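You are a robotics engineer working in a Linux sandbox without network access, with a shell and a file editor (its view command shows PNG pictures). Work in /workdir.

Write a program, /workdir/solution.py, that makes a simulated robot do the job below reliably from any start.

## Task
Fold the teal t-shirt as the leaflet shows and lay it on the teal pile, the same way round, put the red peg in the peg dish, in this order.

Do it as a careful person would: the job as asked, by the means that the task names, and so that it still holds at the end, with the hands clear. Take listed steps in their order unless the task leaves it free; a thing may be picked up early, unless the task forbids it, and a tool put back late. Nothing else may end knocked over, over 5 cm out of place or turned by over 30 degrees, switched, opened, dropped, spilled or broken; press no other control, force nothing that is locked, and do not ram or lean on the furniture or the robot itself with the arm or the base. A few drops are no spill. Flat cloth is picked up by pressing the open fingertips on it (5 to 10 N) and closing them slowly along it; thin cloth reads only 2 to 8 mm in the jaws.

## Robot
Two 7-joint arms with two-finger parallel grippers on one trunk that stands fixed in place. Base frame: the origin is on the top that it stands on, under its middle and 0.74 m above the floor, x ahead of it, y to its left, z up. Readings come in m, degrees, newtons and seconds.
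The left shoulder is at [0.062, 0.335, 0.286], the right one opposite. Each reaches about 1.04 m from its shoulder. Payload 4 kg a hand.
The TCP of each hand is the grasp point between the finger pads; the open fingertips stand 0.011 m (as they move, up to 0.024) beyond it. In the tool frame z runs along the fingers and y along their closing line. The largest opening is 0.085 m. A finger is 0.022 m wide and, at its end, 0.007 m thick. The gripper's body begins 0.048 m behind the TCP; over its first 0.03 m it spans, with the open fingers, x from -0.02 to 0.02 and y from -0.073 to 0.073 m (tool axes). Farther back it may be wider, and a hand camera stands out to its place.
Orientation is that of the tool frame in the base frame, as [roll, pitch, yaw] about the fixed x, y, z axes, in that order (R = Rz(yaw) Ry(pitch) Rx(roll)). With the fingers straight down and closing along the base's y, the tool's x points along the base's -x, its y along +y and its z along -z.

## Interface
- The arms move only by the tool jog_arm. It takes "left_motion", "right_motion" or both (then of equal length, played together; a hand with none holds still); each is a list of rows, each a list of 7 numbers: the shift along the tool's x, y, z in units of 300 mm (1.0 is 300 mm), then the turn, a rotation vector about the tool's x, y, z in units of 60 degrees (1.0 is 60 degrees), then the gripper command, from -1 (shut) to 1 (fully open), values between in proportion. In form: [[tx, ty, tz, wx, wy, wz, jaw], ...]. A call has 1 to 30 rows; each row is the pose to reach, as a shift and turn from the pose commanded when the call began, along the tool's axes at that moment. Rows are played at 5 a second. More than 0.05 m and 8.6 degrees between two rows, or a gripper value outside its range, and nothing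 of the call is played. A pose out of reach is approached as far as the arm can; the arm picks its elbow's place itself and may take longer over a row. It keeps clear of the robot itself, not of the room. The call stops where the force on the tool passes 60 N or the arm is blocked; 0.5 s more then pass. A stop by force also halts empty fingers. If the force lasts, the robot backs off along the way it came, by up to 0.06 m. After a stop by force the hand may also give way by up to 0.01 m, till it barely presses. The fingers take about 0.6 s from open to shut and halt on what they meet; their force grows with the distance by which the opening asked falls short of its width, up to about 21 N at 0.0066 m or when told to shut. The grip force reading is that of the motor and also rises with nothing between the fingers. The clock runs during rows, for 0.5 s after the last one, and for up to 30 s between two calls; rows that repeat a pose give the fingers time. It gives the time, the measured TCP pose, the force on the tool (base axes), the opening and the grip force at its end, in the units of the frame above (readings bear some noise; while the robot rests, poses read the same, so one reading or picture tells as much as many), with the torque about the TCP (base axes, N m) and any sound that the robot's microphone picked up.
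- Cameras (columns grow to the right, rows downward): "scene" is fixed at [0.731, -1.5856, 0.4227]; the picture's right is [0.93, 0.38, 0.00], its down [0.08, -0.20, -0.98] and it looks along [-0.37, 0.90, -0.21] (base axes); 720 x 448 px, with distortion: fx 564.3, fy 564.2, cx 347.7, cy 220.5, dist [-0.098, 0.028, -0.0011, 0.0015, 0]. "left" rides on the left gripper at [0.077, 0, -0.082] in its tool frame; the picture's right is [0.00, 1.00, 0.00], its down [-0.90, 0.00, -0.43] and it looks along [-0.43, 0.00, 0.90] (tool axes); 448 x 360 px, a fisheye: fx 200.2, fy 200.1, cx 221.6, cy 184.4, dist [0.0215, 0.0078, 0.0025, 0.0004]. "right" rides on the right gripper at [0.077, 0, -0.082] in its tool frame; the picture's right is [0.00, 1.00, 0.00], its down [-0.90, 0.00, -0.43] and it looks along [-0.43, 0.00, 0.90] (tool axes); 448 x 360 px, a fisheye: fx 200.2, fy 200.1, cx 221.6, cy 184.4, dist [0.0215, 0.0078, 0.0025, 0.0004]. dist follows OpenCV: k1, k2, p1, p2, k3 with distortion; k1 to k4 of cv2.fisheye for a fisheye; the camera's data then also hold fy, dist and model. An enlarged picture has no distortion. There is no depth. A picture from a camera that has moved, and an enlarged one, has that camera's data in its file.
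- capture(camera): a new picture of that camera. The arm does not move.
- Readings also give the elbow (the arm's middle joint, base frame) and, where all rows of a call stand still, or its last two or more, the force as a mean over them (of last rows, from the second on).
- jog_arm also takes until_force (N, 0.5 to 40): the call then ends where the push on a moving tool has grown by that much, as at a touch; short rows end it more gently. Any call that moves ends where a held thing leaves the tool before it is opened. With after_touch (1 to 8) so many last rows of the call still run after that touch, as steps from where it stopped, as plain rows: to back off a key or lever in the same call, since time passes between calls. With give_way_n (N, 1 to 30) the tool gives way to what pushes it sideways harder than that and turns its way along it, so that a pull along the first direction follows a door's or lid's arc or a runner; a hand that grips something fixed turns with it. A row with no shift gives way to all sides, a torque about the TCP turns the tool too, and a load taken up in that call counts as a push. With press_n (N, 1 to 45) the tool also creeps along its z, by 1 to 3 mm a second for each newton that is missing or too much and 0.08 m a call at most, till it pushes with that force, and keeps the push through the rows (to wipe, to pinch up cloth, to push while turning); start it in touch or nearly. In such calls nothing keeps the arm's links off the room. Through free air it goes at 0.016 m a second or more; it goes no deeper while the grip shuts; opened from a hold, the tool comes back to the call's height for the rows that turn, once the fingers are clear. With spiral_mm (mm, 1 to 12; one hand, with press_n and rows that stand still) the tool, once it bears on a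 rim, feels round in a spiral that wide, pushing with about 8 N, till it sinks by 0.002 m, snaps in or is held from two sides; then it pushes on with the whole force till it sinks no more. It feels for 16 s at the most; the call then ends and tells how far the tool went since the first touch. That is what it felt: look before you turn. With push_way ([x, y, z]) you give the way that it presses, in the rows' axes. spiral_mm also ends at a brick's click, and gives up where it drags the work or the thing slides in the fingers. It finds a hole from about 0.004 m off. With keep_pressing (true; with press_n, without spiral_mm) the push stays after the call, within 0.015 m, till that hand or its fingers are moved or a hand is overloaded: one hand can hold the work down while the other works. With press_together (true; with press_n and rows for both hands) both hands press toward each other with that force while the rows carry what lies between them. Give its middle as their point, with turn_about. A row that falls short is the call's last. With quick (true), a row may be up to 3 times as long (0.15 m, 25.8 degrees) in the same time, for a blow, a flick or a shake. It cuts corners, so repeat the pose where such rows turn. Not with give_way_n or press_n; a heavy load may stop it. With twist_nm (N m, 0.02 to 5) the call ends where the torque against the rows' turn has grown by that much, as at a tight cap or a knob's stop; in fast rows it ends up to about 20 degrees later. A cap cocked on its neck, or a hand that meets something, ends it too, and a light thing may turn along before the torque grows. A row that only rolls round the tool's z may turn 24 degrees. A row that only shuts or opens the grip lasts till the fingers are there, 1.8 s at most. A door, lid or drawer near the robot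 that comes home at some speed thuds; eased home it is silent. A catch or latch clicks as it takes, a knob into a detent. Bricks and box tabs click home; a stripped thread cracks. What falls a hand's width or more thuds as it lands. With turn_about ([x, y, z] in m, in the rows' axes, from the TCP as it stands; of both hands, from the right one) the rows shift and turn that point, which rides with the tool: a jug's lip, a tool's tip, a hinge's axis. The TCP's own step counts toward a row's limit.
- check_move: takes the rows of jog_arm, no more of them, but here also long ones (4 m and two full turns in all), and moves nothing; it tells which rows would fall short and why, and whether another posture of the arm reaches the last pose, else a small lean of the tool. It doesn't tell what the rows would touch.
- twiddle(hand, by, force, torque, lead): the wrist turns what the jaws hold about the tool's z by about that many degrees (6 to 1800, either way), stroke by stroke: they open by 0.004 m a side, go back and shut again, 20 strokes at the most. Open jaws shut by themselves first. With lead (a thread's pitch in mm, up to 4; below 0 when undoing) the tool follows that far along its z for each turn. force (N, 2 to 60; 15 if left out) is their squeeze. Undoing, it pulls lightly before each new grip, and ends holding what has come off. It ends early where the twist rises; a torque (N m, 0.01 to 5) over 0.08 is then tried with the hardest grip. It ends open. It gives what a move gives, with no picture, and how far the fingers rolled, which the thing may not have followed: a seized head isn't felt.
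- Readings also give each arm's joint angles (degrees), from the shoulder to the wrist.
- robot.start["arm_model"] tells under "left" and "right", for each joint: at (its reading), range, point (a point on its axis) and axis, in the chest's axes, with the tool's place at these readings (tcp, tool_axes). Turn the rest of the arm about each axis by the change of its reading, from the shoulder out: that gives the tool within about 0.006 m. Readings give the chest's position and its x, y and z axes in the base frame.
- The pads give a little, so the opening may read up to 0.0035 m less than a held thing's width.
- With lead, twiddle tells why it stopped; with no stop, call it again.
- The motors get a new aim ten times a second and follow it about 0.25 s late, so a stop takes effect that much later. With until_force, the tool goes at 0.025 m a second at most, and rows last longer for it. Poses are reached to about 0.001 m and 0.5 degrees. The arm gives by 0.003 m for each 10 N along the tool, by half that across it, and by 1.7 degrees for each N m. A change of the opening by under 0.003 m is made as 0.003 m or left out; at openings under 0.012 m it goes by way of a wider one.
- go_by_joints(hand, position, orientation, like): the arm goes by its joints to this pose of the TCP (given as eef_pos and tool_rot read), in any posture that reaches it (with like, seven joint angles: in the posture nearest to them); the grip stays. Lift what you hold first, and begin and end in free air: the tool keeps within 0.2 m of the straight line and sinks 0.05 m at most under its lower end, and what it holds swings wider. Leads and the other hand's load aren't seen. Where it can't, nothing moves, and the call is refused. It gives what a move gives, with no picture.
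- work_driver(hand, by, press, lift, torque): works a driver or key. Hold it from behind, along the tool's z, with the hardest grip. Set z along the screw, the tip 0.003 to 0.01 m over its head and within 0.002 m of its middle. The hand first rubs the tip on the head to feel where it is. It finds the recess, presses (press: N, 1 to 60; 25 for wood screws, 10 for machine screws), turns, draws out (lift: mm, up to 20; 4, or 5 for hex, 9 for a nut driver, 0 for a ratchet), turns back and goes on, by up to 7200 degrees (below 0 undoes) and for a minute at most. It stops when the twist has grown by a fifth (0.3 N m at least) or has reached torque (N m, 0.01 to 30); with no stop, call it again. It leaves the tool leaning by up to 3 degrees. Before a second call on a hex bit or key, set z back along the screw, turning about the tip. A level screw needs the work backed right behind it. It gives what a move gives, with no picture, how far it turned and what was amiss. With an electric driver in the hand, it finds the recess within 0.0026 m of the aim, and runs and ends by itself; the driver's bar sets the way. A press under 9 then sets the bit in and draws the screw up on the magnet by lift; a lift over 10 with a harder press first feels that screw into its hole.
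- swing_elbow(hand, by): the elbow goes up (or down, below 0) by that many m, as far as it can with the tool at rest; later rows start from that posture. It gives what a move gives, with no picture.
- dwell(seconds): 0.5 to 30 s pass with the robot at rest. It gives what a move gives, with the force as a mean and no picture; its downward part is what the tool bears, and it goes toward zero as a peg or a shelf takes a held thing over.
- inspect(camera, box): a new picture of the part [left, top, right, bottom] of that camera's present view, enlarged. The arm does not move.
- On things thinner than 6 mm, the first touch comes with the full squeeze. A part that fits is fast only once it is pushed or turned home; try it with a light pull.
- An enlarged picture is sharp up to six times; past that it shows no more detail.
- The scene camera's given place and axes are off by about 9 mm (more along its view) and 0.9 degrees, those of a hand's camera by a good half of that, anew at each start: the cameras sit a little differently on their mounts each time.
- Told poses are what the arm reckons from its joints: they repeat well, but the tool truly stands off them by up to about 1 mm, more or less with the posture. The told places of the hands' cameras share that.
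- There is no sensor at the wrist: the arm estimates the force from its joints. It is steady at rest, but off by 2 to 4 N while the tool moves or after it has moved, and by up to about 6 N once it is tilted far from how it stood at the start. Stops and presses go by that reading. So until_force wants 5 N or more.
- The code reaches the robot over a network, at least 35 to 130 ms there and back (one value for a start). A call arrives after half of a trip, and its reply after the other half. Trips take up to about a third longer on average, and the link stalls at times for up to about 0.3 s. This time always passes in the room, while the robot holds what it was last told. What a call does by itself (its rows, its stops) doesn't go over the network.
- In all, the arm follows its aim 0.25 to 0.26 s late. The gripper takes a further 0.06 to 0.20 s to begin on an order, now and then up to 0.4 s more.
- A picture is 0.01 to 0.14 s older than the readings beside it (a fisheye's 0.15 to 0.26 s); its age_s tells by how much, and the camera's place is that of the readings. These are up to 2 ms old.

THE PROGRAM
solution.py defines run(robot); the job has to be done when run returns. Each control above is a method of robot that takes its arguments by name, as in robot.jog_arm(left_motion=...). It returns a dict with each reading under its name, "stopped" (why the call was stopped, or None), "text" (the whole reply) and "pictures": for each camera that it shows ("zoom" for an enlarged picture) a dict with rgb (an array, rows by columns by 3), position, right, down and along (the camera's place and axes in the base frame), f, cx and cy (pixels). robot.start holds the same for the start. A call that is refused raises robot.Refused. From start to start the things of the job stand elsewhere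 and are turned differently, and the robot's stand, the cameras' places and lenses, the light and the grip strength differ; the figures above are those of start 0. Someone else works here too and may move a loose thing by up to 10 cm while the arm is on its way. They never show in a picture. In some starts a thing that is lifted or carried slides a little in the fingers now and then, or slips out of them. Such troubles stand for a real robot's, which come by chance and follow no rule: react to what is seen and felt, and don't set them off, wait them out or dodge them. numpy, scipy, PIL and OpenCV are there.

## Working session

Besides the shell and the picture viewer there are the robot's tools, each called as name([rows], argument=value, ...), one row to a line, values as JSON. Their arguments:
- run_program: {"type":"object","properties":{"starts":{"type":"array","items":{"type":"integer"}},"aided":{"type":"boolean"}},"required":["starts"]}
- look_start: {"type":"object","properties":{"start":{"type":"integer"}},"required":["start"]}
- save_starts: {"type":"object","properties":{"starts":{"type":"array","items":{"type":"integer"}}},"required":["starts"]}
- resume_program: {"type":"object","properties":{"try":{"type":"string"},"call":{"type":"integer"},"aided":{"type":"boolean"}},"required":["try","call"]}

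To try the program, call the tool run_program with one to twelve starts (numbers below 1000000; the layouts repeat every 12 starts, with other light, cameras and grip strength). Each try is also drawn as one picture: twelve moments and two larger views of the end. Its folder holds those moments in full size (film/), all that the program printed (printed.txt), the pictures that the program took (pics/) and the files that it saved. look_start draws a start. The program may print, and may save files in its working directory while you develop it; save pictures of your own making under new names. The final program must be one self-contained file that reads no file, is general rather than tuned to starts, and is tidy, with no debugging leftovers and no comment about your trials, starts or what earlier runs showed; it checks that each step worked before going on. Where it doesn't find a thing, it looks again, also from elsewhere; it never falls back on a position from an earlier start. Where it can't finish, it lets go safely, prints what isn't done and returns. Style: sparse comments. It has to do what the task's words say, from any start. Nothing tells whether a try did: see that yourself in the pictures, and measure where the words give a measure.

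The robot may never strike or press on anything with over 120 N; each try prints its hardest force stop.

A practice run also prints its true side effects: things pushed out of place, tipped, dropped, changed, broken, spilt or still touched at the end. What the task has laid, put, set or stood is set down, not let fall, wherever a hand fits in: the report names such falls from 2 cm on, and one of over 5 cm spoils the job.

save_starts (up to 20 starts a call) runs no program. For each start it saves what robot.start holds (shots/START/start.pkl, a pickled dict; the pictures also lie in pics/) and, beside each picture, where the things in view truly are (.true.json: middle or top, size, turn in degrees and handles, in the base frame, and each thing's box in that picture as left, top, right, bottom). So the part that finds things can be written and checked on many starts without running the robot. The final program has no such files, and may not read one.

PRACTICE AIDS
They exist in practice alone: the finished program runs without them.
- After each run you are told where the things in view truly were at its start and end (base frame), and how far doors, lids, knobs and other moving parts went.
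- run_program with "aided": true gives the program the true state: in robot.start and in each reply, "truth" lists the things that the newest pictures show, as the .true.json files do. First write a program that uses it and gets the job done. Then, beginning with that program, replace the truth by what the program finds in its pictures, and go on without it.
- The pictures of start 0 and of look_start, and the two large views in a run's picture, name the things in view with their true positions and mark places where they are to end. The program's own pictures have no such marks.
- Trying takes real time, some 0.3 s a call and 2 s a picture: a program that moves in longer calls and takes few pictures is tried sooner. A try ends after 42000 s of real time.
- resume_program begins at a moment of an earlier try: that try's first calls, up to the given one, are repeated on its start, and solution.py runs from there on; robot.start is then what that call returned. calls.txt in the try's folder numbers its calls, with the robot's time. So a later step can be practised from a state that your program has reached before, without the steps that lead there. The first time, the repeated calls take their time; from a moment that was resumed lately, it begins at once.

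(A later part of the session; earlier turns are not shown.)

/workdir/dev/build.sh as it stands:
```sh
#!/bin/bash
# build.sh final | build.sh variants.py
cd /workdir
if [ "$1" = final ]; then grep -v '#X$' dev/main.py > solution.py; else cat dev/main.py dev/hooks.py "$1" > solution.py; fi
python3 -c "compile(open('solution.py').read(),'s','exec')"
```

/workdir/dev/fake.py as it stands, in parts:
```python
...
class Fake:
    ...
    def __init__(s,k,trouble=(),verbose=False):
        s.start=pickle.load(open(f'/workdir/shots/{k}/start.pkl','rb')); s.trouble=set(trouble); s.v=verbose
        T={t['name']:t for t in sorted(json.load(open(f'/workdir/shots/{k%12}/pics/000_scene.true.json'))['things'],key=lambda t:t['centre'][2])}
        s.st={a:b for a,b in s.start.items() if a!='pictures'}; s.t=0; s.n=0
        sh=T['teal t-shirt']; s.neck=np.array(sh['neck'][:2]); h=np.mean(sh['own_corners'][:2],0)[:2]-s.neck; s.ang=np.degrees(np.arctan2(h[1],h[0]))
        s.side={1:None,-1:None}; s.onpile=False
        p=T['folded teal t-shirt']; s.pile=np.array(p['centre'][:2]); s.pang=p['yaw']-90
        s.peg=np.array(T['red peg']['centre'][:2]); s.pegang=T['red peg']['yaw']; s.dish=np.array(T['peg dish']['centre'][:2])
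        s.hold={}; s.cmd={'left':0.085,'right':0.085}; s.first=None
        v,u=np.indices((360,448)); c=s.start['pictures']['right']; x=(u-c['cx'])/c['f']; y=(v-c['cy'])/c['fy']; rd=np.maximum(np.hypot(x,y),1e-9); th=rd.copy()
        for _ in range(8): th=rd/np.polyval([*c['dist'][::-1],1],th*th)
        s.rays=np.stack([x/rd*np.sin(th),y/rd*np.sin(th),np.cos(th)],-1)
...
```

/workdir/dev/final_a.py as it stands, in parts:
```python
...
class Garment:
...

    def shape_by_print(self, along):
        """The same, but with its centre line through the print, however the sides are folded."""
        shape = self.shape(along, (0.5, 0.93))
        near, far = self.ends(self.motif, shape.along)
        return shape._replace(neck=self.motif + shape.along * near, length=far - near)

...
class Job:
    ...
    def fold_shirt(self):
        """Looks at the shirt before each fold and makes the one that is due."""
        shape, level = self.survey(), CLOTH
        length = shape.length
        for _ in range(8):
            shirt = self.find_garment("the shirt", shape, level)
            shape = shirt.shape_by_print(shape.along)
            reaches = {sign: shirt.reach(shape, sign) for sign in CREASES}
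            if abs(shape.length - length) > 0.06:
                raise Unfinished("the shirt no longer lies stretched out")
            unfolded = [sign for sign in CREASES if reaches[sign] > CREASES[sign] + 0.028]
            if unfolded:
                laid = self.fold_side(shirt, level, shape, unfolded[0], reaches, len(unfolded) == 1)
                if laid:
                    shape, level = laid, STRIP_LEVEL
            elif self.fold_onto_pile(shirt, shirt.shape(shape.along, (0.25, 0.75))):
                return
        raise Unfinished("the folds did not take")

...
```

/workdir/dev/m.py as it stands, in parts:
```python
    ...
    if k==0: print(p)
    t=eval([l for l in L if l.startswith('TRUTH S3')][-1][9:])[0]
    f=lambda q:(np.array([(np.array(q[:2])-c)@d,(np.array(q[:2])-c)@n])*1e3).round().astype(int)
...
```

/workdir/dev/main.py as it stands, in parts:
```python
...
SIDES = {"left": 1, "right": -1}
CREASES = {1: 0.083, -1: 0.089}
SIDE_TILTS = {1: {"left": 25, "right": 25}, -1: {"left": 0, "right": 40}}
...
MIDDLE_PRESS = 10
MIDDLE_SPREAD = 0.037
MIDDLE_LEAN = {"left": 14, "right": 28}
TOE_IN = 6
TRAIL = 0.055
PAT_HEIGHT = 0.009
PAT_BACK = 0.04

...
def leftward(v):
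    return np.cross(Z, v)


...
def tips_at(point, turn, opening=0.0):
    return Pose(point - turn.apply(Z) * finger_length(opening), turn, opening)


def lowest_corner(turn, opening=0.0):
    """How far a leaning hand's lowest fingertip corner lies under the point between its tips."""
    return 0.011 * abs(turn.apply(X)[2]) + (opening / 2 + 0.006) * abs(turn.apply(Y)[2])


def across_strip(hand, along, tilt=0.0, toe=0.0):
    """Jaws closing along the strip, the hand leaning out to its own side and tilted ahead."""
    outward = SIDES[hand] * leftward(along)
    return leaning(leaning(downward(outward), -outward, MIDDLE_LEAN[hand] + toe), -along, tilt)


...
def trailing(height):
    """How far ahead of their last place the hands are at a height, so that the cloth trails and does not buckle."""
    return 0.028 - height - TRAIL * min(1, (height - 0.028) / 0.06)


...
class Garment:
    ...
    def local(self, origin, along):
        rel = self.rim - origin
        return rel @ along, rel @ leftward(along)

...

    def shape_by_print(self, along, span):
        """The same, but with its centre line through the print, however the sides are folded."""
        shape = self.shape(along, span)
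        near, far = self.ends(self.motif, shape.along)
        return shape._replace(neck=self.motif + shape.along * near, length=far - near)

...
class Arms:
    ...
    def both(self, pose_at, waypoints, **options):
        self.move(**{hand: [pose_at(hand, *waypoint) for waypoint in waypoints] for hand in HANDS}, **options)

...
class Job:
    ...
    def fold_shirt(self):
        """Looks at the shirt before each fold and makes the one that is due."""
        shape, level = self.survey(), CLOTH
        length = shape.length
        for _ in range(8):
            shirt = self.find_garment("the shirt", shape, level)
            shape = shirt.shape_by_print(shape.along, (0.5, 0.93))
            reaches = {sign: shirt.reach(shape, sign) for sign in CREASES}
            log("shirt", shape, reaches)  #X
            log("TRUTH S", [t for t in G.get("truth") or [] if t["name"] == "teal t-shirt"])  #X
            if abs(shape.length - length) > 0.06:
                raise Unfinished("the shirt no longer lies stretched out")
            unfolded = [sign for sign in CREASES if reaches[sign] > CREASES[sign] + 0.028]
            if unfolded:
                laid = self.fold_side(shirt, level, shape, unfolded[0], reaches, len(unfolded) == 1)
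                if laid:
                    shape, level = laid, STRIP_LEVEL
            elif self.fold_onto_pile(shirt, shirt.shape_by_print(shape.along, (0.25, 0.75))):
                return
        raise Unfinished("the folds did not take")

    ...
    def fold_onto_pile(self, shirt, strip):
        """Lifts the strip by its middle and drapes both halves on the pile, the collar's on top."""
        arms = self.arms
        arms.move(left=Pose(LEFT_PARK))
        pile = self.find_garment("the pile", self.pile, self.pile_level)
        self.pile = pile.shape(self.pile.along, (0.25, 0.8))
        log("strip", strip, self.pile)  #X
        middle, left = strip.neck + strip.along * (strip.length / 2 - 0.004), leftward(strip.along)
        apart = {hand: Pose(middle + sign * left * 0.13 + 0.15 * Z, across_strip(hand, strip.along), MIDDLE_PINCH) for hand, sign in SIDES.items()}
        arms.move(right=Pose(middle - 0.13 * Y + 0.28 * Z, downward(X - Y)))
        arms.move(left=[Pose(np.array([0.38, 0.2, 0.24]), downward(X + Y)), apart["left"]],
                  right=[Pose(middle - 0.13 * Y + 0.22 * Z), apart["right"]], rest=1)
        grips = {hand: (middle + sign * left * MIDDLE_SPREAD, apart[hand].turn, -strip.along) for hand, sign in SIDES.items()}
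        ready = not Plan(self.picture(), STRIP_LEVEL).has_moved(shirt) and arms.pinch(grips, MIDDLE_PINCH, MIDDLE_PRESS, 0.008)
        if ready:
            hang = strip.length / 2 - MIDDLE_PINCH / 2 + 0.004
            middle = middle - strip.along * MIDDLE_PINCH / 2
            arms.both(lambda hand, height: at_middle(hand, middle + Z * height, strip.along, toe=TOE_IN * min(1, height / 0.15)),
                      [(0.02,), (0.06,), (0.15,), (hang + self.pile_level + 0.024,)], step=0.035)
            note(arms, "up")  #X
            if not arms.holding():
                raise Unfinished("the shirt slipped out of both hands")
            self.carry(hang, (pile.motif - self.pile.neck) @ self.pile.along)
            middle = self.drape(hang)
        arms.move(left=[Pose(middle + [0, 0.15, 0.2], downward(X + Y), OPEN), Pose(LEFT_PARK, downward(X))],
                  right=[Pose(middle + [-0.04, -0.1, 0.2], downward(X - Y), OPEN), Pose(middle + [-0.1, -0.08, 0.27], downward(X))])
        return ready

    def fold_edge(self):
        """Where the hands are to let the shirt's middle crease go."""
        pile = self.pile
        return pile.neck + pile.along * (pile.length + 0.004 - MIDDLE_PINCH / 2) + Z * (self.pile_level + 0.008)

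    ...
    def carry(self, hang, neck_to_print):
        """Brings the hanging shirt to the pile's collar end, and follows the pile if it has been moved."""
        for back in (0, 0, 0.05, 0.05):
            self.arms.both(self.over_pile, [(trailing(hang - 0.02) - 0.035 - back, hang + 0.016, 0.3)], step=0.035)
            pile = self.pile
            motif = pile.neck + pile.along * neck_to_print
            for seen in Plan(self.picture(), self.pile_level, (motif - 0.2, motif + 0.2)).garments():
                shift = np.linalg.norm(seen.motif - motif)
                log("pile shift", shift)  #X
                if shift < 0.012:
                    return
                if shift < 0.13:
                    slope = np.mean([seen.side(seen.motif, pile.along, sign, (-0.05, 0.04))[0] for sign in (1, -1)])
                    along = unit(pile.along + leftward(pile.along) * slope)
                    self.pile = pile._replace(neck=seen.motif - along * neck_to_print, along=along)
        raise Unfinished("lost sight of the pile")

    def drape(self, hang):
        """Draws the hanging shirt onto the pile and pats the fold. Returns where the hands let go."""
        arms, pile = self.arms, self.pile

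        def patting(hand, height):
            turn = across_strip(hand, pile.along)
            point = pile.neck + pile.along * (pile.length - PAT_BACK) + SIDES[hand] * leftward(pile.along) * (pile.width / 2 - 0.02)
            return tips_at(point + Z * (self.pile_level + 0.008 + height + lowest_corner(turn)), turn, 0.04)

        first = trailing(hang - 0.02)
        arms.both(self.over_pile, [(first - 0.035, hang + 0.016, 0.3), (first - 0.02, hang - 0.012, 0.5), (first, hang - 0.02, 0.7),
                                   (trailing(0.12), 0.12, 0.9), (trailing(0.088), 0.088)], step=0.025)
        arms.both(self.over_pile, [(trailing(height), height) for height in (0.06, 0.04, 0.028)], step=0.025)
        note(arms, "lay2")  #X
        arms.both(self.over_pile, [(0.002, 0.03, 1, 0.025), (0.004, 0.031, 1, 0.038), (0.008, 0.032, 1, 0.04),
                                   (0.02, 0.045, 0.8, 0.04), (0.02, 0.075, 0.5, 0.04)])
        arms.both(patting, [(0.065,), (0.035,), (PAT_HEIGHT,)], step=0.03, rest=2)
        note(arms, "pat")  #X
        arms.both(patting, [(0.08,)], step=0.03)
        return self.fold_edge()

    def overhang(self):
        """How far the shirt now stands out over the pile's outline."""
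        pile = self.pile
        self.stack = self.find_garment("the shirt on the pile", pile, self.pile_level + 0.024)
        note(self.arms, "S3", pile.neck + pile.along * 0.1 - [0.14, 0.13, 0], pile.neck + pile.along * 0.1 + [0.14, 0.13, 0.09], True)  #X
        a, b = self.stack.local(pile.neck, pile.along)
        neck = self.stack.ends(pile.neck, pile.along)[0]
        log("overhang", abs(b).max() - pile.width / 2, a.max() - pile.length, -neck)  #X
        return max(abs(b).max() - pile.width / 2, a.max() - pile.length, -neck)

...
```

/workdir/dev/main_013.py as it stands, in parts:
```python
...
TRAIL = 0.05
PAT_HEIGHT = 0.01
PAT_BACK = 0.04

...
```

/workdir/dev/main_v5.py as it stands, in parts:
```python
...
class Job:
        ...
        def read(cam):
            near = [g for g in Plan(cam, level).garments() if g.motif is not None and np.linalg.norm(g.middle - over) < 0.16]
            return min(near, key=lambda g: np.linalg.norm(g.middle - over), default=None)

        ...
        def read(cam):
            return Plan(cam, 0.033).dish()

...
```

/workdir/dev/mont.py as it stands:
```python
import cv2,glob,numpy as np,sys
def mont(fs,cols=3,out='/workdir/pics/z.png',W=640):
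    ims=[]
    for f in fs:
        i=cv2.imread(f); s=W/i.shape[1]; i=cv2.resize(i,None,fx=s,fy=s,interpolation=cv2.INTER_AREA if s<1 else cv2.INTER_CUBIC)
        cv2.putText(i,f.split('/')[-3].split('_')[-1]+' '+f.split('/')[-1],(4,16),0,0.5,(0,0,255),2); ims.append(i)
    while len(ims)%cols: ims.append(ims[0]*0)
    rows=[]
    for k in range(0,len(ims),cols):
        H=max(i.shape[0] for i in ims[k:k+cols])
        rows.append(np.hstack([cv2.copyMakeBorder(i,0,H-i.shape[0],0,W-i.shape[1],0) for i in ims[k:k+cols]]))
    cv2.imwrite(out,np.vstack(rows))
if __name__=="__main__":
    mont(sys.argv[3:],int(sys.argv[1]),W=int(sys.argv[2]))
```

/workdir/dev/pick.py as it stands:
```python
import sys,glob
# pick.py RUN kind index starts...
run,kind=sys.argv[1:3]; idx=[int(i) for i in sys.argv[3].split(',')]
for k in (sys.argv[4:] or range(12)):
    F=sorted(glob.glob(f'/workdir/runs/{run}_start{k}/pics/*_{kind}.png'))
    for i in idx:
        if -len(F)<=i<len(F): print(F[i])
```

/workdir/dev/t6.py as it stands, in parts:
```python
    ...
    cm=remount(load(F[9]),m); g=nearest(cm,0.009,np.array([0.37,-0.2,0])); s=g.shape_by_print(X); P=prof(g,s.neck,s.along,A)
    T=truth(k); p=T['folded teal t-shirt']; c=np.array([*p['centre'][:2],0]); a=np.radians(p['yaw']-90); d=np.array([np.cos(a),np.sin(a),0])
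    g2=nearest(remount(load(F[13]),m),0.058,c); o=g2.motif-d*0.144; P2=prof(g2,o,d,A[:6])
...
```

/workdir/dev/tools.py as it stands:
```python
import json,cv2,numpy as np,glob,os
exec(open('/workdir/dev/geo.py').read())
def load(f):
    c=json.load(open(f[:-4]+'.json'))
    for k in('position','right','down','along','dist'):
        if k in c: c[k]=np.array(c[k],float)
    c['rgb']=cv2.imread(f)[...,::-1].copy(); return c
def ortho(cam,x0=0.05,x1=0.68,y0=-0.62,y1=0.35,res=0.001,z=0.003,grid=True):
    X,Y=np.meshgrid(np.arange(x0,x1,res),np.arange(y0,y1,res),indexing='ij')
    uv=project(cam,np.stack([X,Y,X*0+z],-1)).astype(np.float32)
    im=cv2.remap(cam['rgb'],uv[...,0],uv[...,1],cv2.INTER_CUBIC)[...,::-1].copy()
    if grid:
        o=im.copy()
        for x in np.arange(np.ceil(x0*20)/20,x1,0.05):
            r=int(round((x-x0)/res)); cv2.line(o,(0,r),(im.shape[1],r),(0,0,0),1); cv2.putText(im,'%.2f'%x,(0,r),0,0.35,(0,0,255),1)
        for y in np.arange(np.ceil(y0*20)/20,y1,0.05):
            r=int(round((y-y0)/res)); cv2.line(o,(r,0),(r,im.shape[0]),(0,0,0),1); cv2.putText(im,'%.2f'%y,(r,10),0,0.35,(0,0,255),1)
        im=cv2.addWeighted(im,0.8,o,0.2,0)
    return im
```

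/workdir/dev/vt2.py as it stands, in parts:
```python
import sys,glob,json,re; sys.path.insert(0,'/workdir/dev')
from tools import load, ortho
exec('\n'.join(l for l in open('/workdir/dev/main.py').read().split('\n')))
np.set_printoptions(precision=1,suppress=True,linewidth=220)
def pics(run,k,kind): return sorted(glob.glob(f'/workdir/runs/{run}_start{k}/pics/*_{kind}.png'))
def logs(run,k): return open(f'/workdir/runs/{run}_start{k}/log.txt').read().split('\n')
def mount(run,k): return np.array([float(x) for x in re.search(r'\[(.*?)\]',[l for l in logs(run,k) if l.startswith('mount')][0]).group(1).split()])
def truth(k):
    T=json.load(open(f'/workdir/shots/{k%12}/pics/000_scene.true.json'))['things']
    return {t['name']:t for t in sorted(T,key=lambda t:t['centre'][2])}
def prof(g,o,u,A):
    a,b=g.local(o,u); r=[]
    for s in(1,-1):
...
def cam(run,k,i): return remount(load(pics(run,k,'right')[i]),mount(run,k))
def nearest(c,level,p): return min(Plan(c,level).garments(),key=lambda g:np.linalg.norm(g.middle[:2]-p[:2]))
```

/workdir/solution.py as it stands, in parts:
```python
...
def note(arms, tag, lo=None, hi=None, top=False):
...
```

```bash
cd /workdir/dev; cat > t7.py <<'E'
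exec(open('vt2.py').read())
run=sys.argv[1]; IX=[int(i) for i in sys.argv[2].split(',')]
A=np.array([-0.08,-0.06,-0.04,0,0.04,0.09])
for k in map(int,sys.argv[3:]):
    T=truth(k); p=T['folded teal t-shirt']; c=np.array([*p['centre'][:2],0]); a=np.radians(p['yaw']-90); d=np.array([np.cos(a),np.sin(a),0])
    L=logs(run,k); print(k,re.sub(r"[{}']|MIDDLE_",'',L[0].split(' [0.')[0]),[l[:60] for l in L if l.startswith(('SHORT','STOP','pile shift'))])
    TT=[eval(l[9:])[0] for l in L if l.startswith('TRUTH S3')]
    for ix,t in zip(IX,TT):
        g=nearest(cam(run,k,ix),0.058,c); P=prof(g,c,d,A); a_,b_=g.local(c,d)
        f=lambda q:tuple(int(round(x*1e3)) for x in((np.array(q)-c)@d,(np.array(q)-c)@leftward(d)))
        print('   L',P[0],'R',P[1],'ends',round(a_.min()*1e3),round(a_.max()*1e3),'top',t['top_z'],'neck',f(t['neck']),'hem',*[f(q) for q in t['own_corners'][:2]])
E
python3 t7.py 015 13,14 $(seq 12 23); python3 mont.py 6 330 $(python3 pick.py 015 zoom 0,2 $(seq 12 23))
```

```text
12 0 SPREAD: 0.04, TOE_IN: 3, CREASES: 1: 0.082, -1: 0.079 ['pile shift 0.0006551715520265621']
   L [101 102 102  99  96  94] R [92 91 89 86 85 80] ends -112 115 top 0.075 neck (-101, 2) hem (-94, -27) (-97, 23)
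   L [102 103 103  99  97  94] R [92 91 89 85 84 80] ends -112 114 top 0.074 neck (-102, 5) hem (-95, -26) (-98, 25)
13 1 SPREAD: 0.044, TOE_IN: 3, CREASES: 1: 0.082, -1: 0.079 ['pile shift 0.0009319838011591498']
   L [101 104 104 101  98  92] R [90 89 88 85 85 82] ends -114 118 top 0.079 neck (-100, 2) hem (-98, -44) (-92, 27)
   L [101 104 104 102  98  91] R [91 91 90 86 84 84] ends -109 119 top 0.071 neck (-99, 4) hem (-99, -46) (-92, 28)
14 2 SPREAD: 0.04, TOE_IN: 6, CREASES: 1: 0.082, -1: 0.079 ['pile shift 0.0007541687532583449']
   L [90 92 91 91 88 90] R [92 89 86 85 84 78] ends -115 115 top 0.075 neck (-102, -6) hem (-97, -27) (-83, 17)
   L [90 92 92 91 89 90] R [91 89 86 85 84 78] ends -114 114 top 0.074 neck (-102, -5) hem (-96, -26) (-84, 18)
15 3 SPREAD: 0.044, TOE_IN: 6, CREASES: 1: 0.082, -1: 0.079 ['pile shift 0.0005840762157447723']
   L [102 102 101  98  95  90] R [85 85 84 85 83 80] ends -114 113 top 0.074 neck (-103, 4) hem (-99, -13) (-92, 22)
   L [102 102 101  98  95  89] R [84 84 84 84 83 80] ends -115 112 top 0.072 neck (-103, 4) hem (-100, -14) (-92, 23)
16 4 SPREAD: 0.04, TOE_IN: 3, CREASES: 1: 0.082, -1: 0.082 ['pile shift 0.0007103888956082328']
   L [96 97 97 96 94 86] R [101 100  98  90  85  77] ends -115 113 top 0.081 neck (-102, -4) hem (-95, -42) (-97, 28)
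   L [98 99 99 96 94 86] R [100 100  99  92  87  78] ends -114 112 top 0.076 neck (-102, -3) hem (-96, -43) (-99, 28)
17 5 SPREAD: 0.044, TOE_IN: 3, CREASES: 1: 0.082, -1: 0.082 ['pile shift 0.0013010355398353922']
   L [ 99 100 100  98  96  88] R [94 92 91 85 81 77] ends -118 109 top 0.072 neck (-103, -4) hem (-102, -33) (-98, 26)
   L [101 101 101  98  96  88] R [94 93 91 85 81 77] ends -117 108 top 0.071 neck (-104, -4) hem (-102, -33) (-98, 26)
18 6 SPREAD: 0.04, TOE_IN: 6, CREASES: 1: 0.082, -1: 0.082 ['pile shift 0.0009721861281905264']
   L [102 104 104 101  98  92] R [101  99  95  89  84  79] ends -113 112 top 0.076 neck (-100, 7) hem (-100, -49) (-97, 27)
   L [101 104 105 101  98  92] R [101  99  96  90  84  79] ends -112 112 top 0.073 neck (-101, 7) hem (-101, -49) (-98, 27)
19 7 SPREAD: 0.044, TOE_IN: 6, CREASES: 1: 0.082, -1: 0.082 ['pile shift 0.002905696106571768']
   L [89 90 91 89 88 86] R [95 94 93 90 85 81] ends -116 110 top 0.074 neck (-104, -6) hem (-94, -23) (-98, 27)
   L [90 91 92 90 88 87] R [94 94 93 90 85 81] ends -115 110 top 0.074 neck (-104, -5) hem (-94, -23) (-98, 27)
20 8 SPREAD: 0.04, TOE_IN: 3, CREASES: 1: 0.082, -1: 0.084 ['pile shift 0.0002416708716500765']
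   L [97 97 97 97 96 95] R [98 97 94 88 84 79] ends -119 114 top 0.073 neck (-103, -2) hem (-108, -55) (-99, 30)
   L [98 97 97 97 95 95] R [98 97 95 88 85 80] ends -119 114 top 0.072 neck (-103, -1) hem (-108, -56) (-99, 30)
21 9 SPREAD: 0.044, TOE_IN: 3, CREASES: 1: 0.082, -1: 0.084 ['pile shift 0.0036119142839648485']
   L [99 97 96 94 90 88] R [97 97 95 90 86 79] ends -112 112 top 0.076 neck (-100, 0) hem (-103, -47) (-100, 26)
   L [98 96 94 93 90 89] R [96 96 95 91 86 79] ends -112 110 top 0.075 neck (-100, 0) hem (-104, -47) (-100, 27)
22 10 SPREAD: 0.04, TOE_IN: 6, CREASES: 1: 0.082, -1: 0.084 ['pile shift 0.0016556833901533287']
   L [101 101 101  98  95  91] R [93 95 94 91 84 80] ends -111 116 top 0.076 neck (-100, 5) hem (-105, -69) (-98, 27)
   L [103 102 100  99  95  91] R [94 94 93 91 84 79] ends -111 115 top 0.073 neck (-99, 6) hem (-105, -69) (-98, 27)
23 11 SPREAD: 0.044, TOE_IN: 6, CREASES: 1: 0.082, -1: 0.084 ['pile shift 0.0008255900533966589']
   L [84 87 88 87 89 91] R [86 87 87 84 83 79] ends -113 112 top 0.077 neck (-103, -6) hem (-91, -12) (-93, 18)
   L [83 87 88 88 89 92] R [85 86 85 84 83 79] ends -112 112 top 0.077 neck (-103, -6) hem (-91, -12) (-93, 17)
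```

View /workdir/pics/z.png

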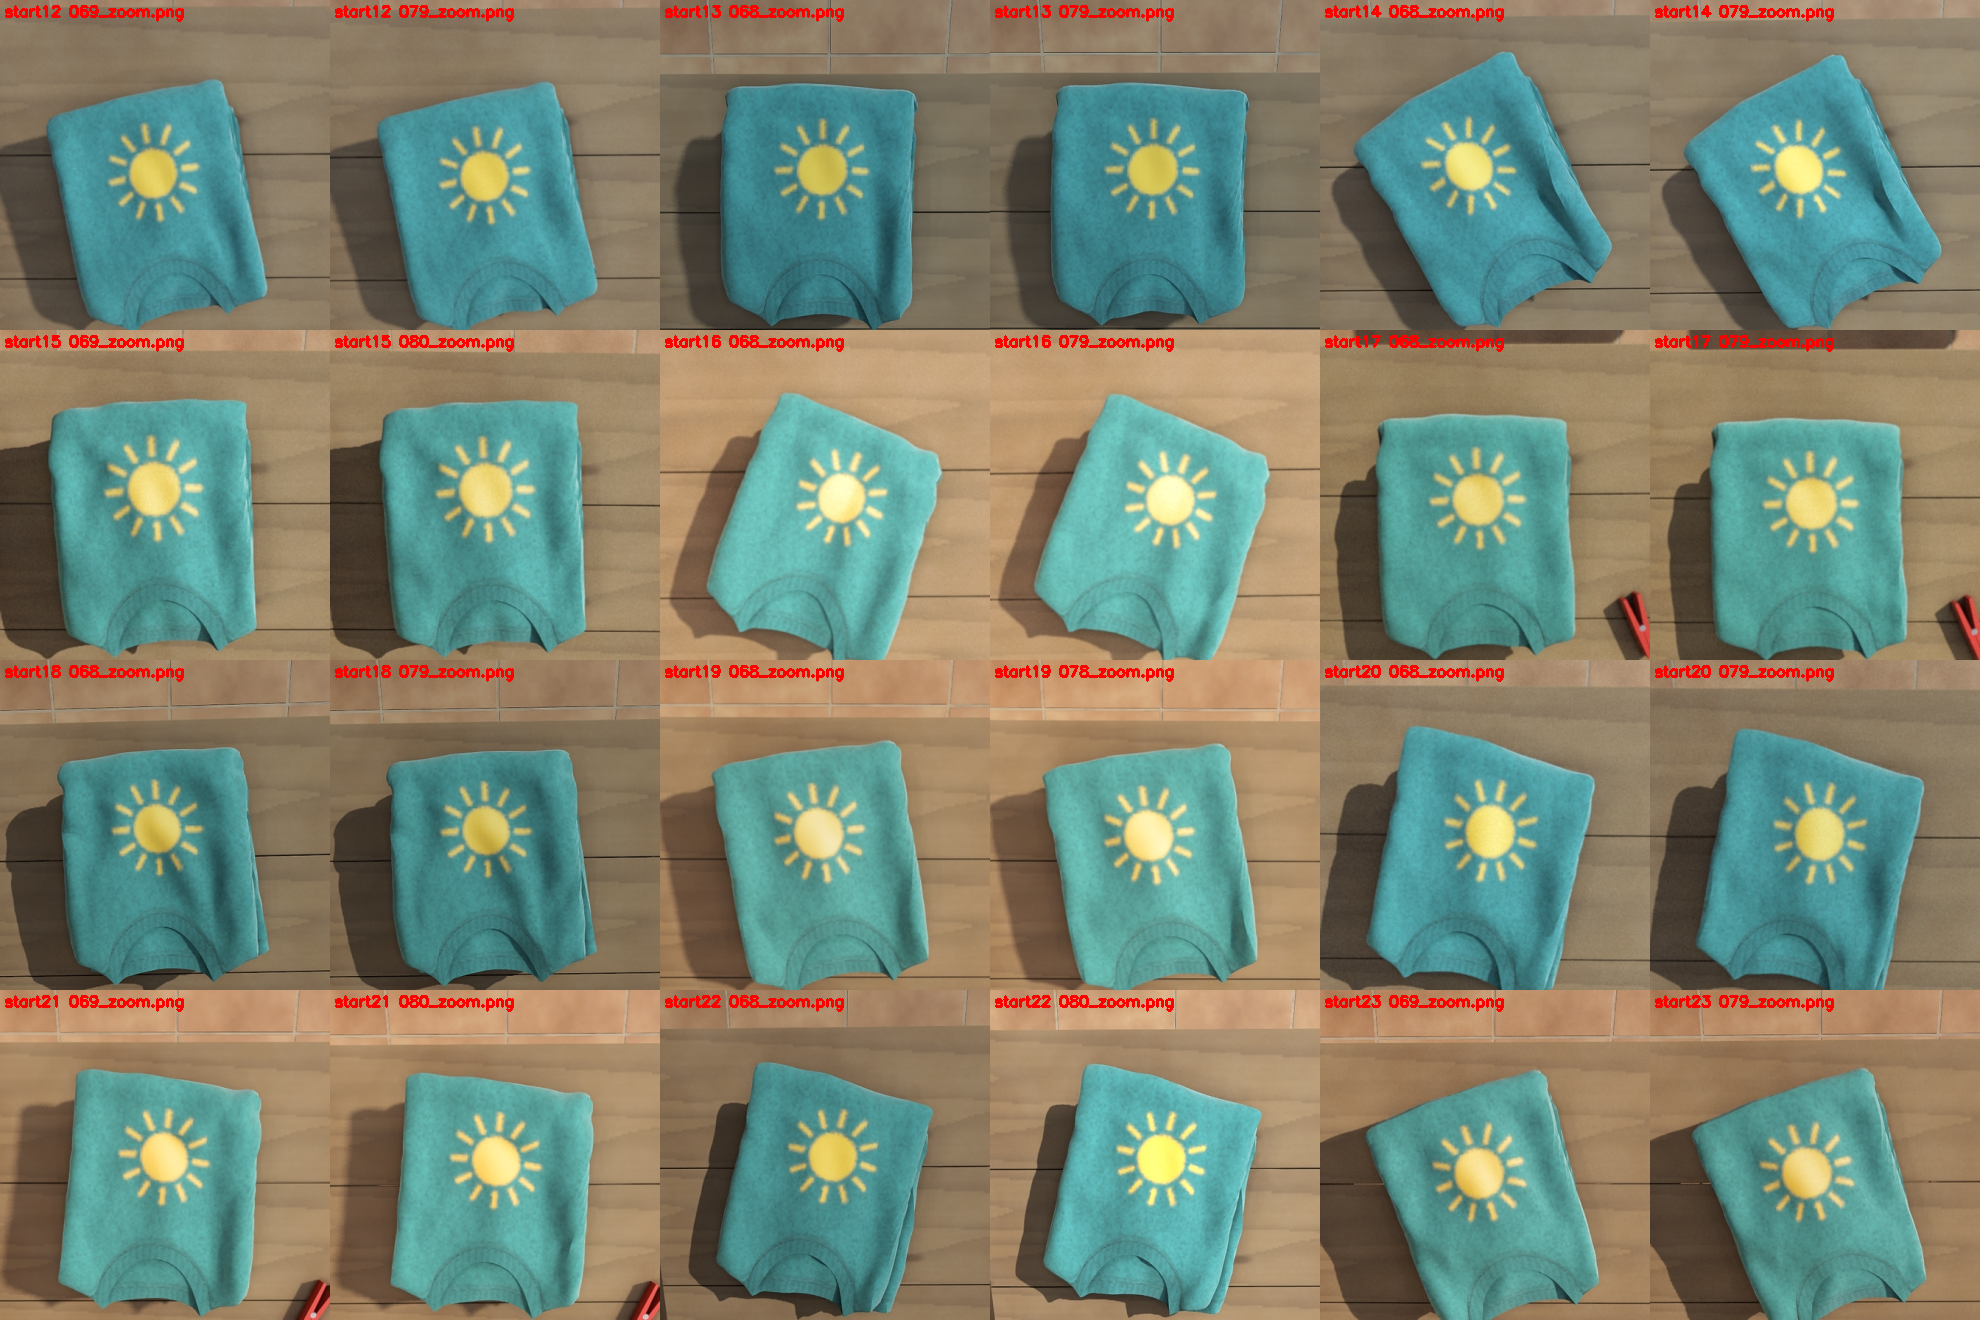

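```bash
cd /workdir/dev; for k in 12 14 16 19 23; do grep -E "^pat" ../runs/015_start$k/log.txt | sed -E 's/q\[[^]]*\]//g' | cut -c1-190; done; python3 - <<'E'
s=open('main.py').read()
def rep(a,b):
    global s
    assert s.count(a)==1,(s.count(a),a); s=s.replace(a,b)
rep('''    def shape_by_print(self, along, span):
        """The same, but with its centre line through the print, however the sides are folded."""
        shape = self.shape(along, span)
''','''    def shape_by_print(self, along):
        """The same, but with its centre line through the print, however the sides are folded."""
        shape = self.shape(along, (0.5, 0.93))
''')
rep('shirt.shape_by_print(shape.along, (0.5, 0.93))','shirt.shape_by_print(shape.along)')
rep('shirt.shape_by_print(shape.along, (0.25, 0.75))','shirt.shape(shape.along, (0.25, 0.75))')
rep('CREASES = {1: 0.083, -1: 0.089}','CREASES = {1: 0.08, -1: 0.082}')
rep('MIDDLE_SPREAD = 0.037','MIDDLE_SPREAD = 0.044')
rep('TOE_IN = 6','TOE_IN = 4')
rep('PAT_HEIGHT = 0.009\nPAT_BACK = 0.04','PAT_HEIGHT = 0.01\nPAT_INSET = 0.042')
i=s.index('    def drape(self, hang):'); j=s.index('    def overhang(self):')
s=s[:i]+'''    def drape(self, hang):
        """Draws the hanging shirt onto the pile and lets it go."""
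        arms, first = self.arms, trailing(hang - 0.02)
        arms.both(self.over_pile, [(first - 0.035, hang + 0.016, 0.3), (first - 0.02, hang - 0.012, 0.5),
                                   (first, hang - 0.02, 0.7), (trailing(0.12), 0.12, 0.9), (trailing(0.088), 0.088)], step=0.025)
        arms.both(self.over_pile, [(trailing(height), height) for height in (0.06, 0.04, 0.028)], step=0.025)
        note(arms, "lay2")  #X
        arms.both(self.over_pile, [(0.002, 0.03, 1, 0.025), (0.004, 0.031, 1, 0.038), (0.008, 0.032, 1, 0.04),
                                   (0.02, 0.045, 0.8, 0.04), (0.02, 0.075, 0.5, 0.04)])

    def pat_corners(self):
        arms, pile = self.arms, self.pile

        def patting(hand, station, height):
            turn = across_strip(hand, pile.along)
            point = pile.neck + pile.along * station + SIDES[hand] * leftward(pile.along) * (pile.width / 2 - 0.023)
            return tips_at(point + Z * (self.pile_level + 0.008 + height + lowest_corner(turn)), turn, 0.04)

        for station in (pile.length - PAT_INSET, PAT_INSET):
            arms.both(patting, [(station, height) for height in (0.07, 0.04, PAT_HEIGHT)], step=0.03, rest=2)
            note(arms, "pat")  #X
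            arms.both(patting, [(station, 0.085)], step=0.03)

'''+s[j:]
rep('''            middle = self.drape(hang)
''','''            self.drape(hang)
            self.pat_corners()
            middle = self.fold_edge()
''')
rep('middle + [-0.04, -0.1, 0.2]','middle + [-0.08, -0.11, 0.2]')
open('main.py','w').write(s)
E
./build.sh final; python3 fake.py 0 7,movepile 4,miss 2,slip 11,v | grep -vE 'fore-upper' | grep -E '!|sim|Not|Error|laid' | cut -c1-200; grep -nE "log\(|note\(|short\(|truth|variant|#X" ../solution.py; cp ../solution.py final_b.py
```

```text
pat t=102.5 | l [0.4519 0.2521 0.0754] F[-0.3 -0.4  2. ] w=0.0397 g=0.0  | r [0.4816 0.101  0.0759] F[-0.4 -1.3  0.3] w=0.04 g=0.3  rt=2207
pat2 t=118.0 | l [0.3312 0.2252 0.0769] F[-1.6  0.1  1.5] w=0.0403 g=0.4  | r [0.3591 0.0814 0.0776] F[-0.6 -1.1 -0.1] w=0.04 g=0.0  rt=2382
pat t=102.4 | l [0.45   0.2585 0.0762] F[-0.2  1.4  4.1] w=0.04 g=0.6  | r [0.5184 0.1172 0.0764] F[-0.4  0.   0.7] w=0.0412 g=0.0  rt=2254
pat2 t=116.7 | l [0.3402 0.1991 0.0775] F[1.4 2.6 1.3] w=0.0403 g=0.1  | r [0.4029 0.0678 0.0782] F[-1.9 -1.   2. ] w=0.04 g=0.0  rt=2371
pat t=95.7 | l [0.4797 0.1718 0.0746] F[-1.  -0.7  1.8] w=0.04 g=0.4  | r [0.4236 0.0308 0.0752] F[0.  3.6 1.7] w=0.04 g=0.3  rt=2207
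pat2 t=112.0 | l [0.3629 0.2127 0.0763] F[ 1.7 -0.8 -0.5] w=0.0404 g=0.3  | r [0.3096 0.0807 0.0764] F[0.9 1.5 1.6] w=0.0408 g=0.3  rt=2346
pat t=99.3 | l [0.5061 0.2439 0.0761] F[-0.5  0.3  1.4] w=0.0401 g=0.8  | r [0.5249 0.0923 0.0758] F[0.3 0.6 0.5] w=0.0401 g=0.2  rt=2228
pat2 t=112.5 | l [0.387  0.2239 0.0771] F[ 0.  -0.1 -0.7] w=0.0409 g=0.5  | r [0.4041 0.0839 0.0777] F[0.3 1.7 0. ] w=0.0401 g=0.1  rt=2346
pat t=101.2 | l [0.4787 0.2428 0.0771] F[-0.3  2.   1. ] w=0.0399 g=0.6  | r [0.5222 0.0972 0.0771] F[ 1.  -2.2  0. ] w=0.0391 g=0.4  rt=2330
pat2 t=115.5 | l [0.3653 0.2028 0.0785] F[ 0.3  0.7 -0.3] w=0.0399 g=0.1  | r [0.4054 0.0674 0.0788] F[ 1.3 -1.3 -0.7] w=0.0403 g=0.1  rt=2438
   laid [0.087 0.044]
0 sim 123 calls 53 cpu 2.9 on pile True peg-dish [-0.001  0.   ] held {} unused set()
   laid [0.087 0.044]
7,movepile sim 128 calls 54 cpu 2.6 on pile True peg-dish [ 0. -0.] held {} unused set()
   laid [0.087 0.044]
4,miss sim 131 calls 55 cpu 2.5 on pile True peg-dish [-0.001  0.   ] held {} unused set()
   laid [0.087 0.044]
2,slip sim 143 calls 62 cpu 3.1 on pile True peg-dish [-0.  0.] held {} unused set()
   laid [0.087 0.044]
11,v sim 123 calls 53 cpu 2.9 on pile True peg-dish [-0.004  0.001] held {} unused set()
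```

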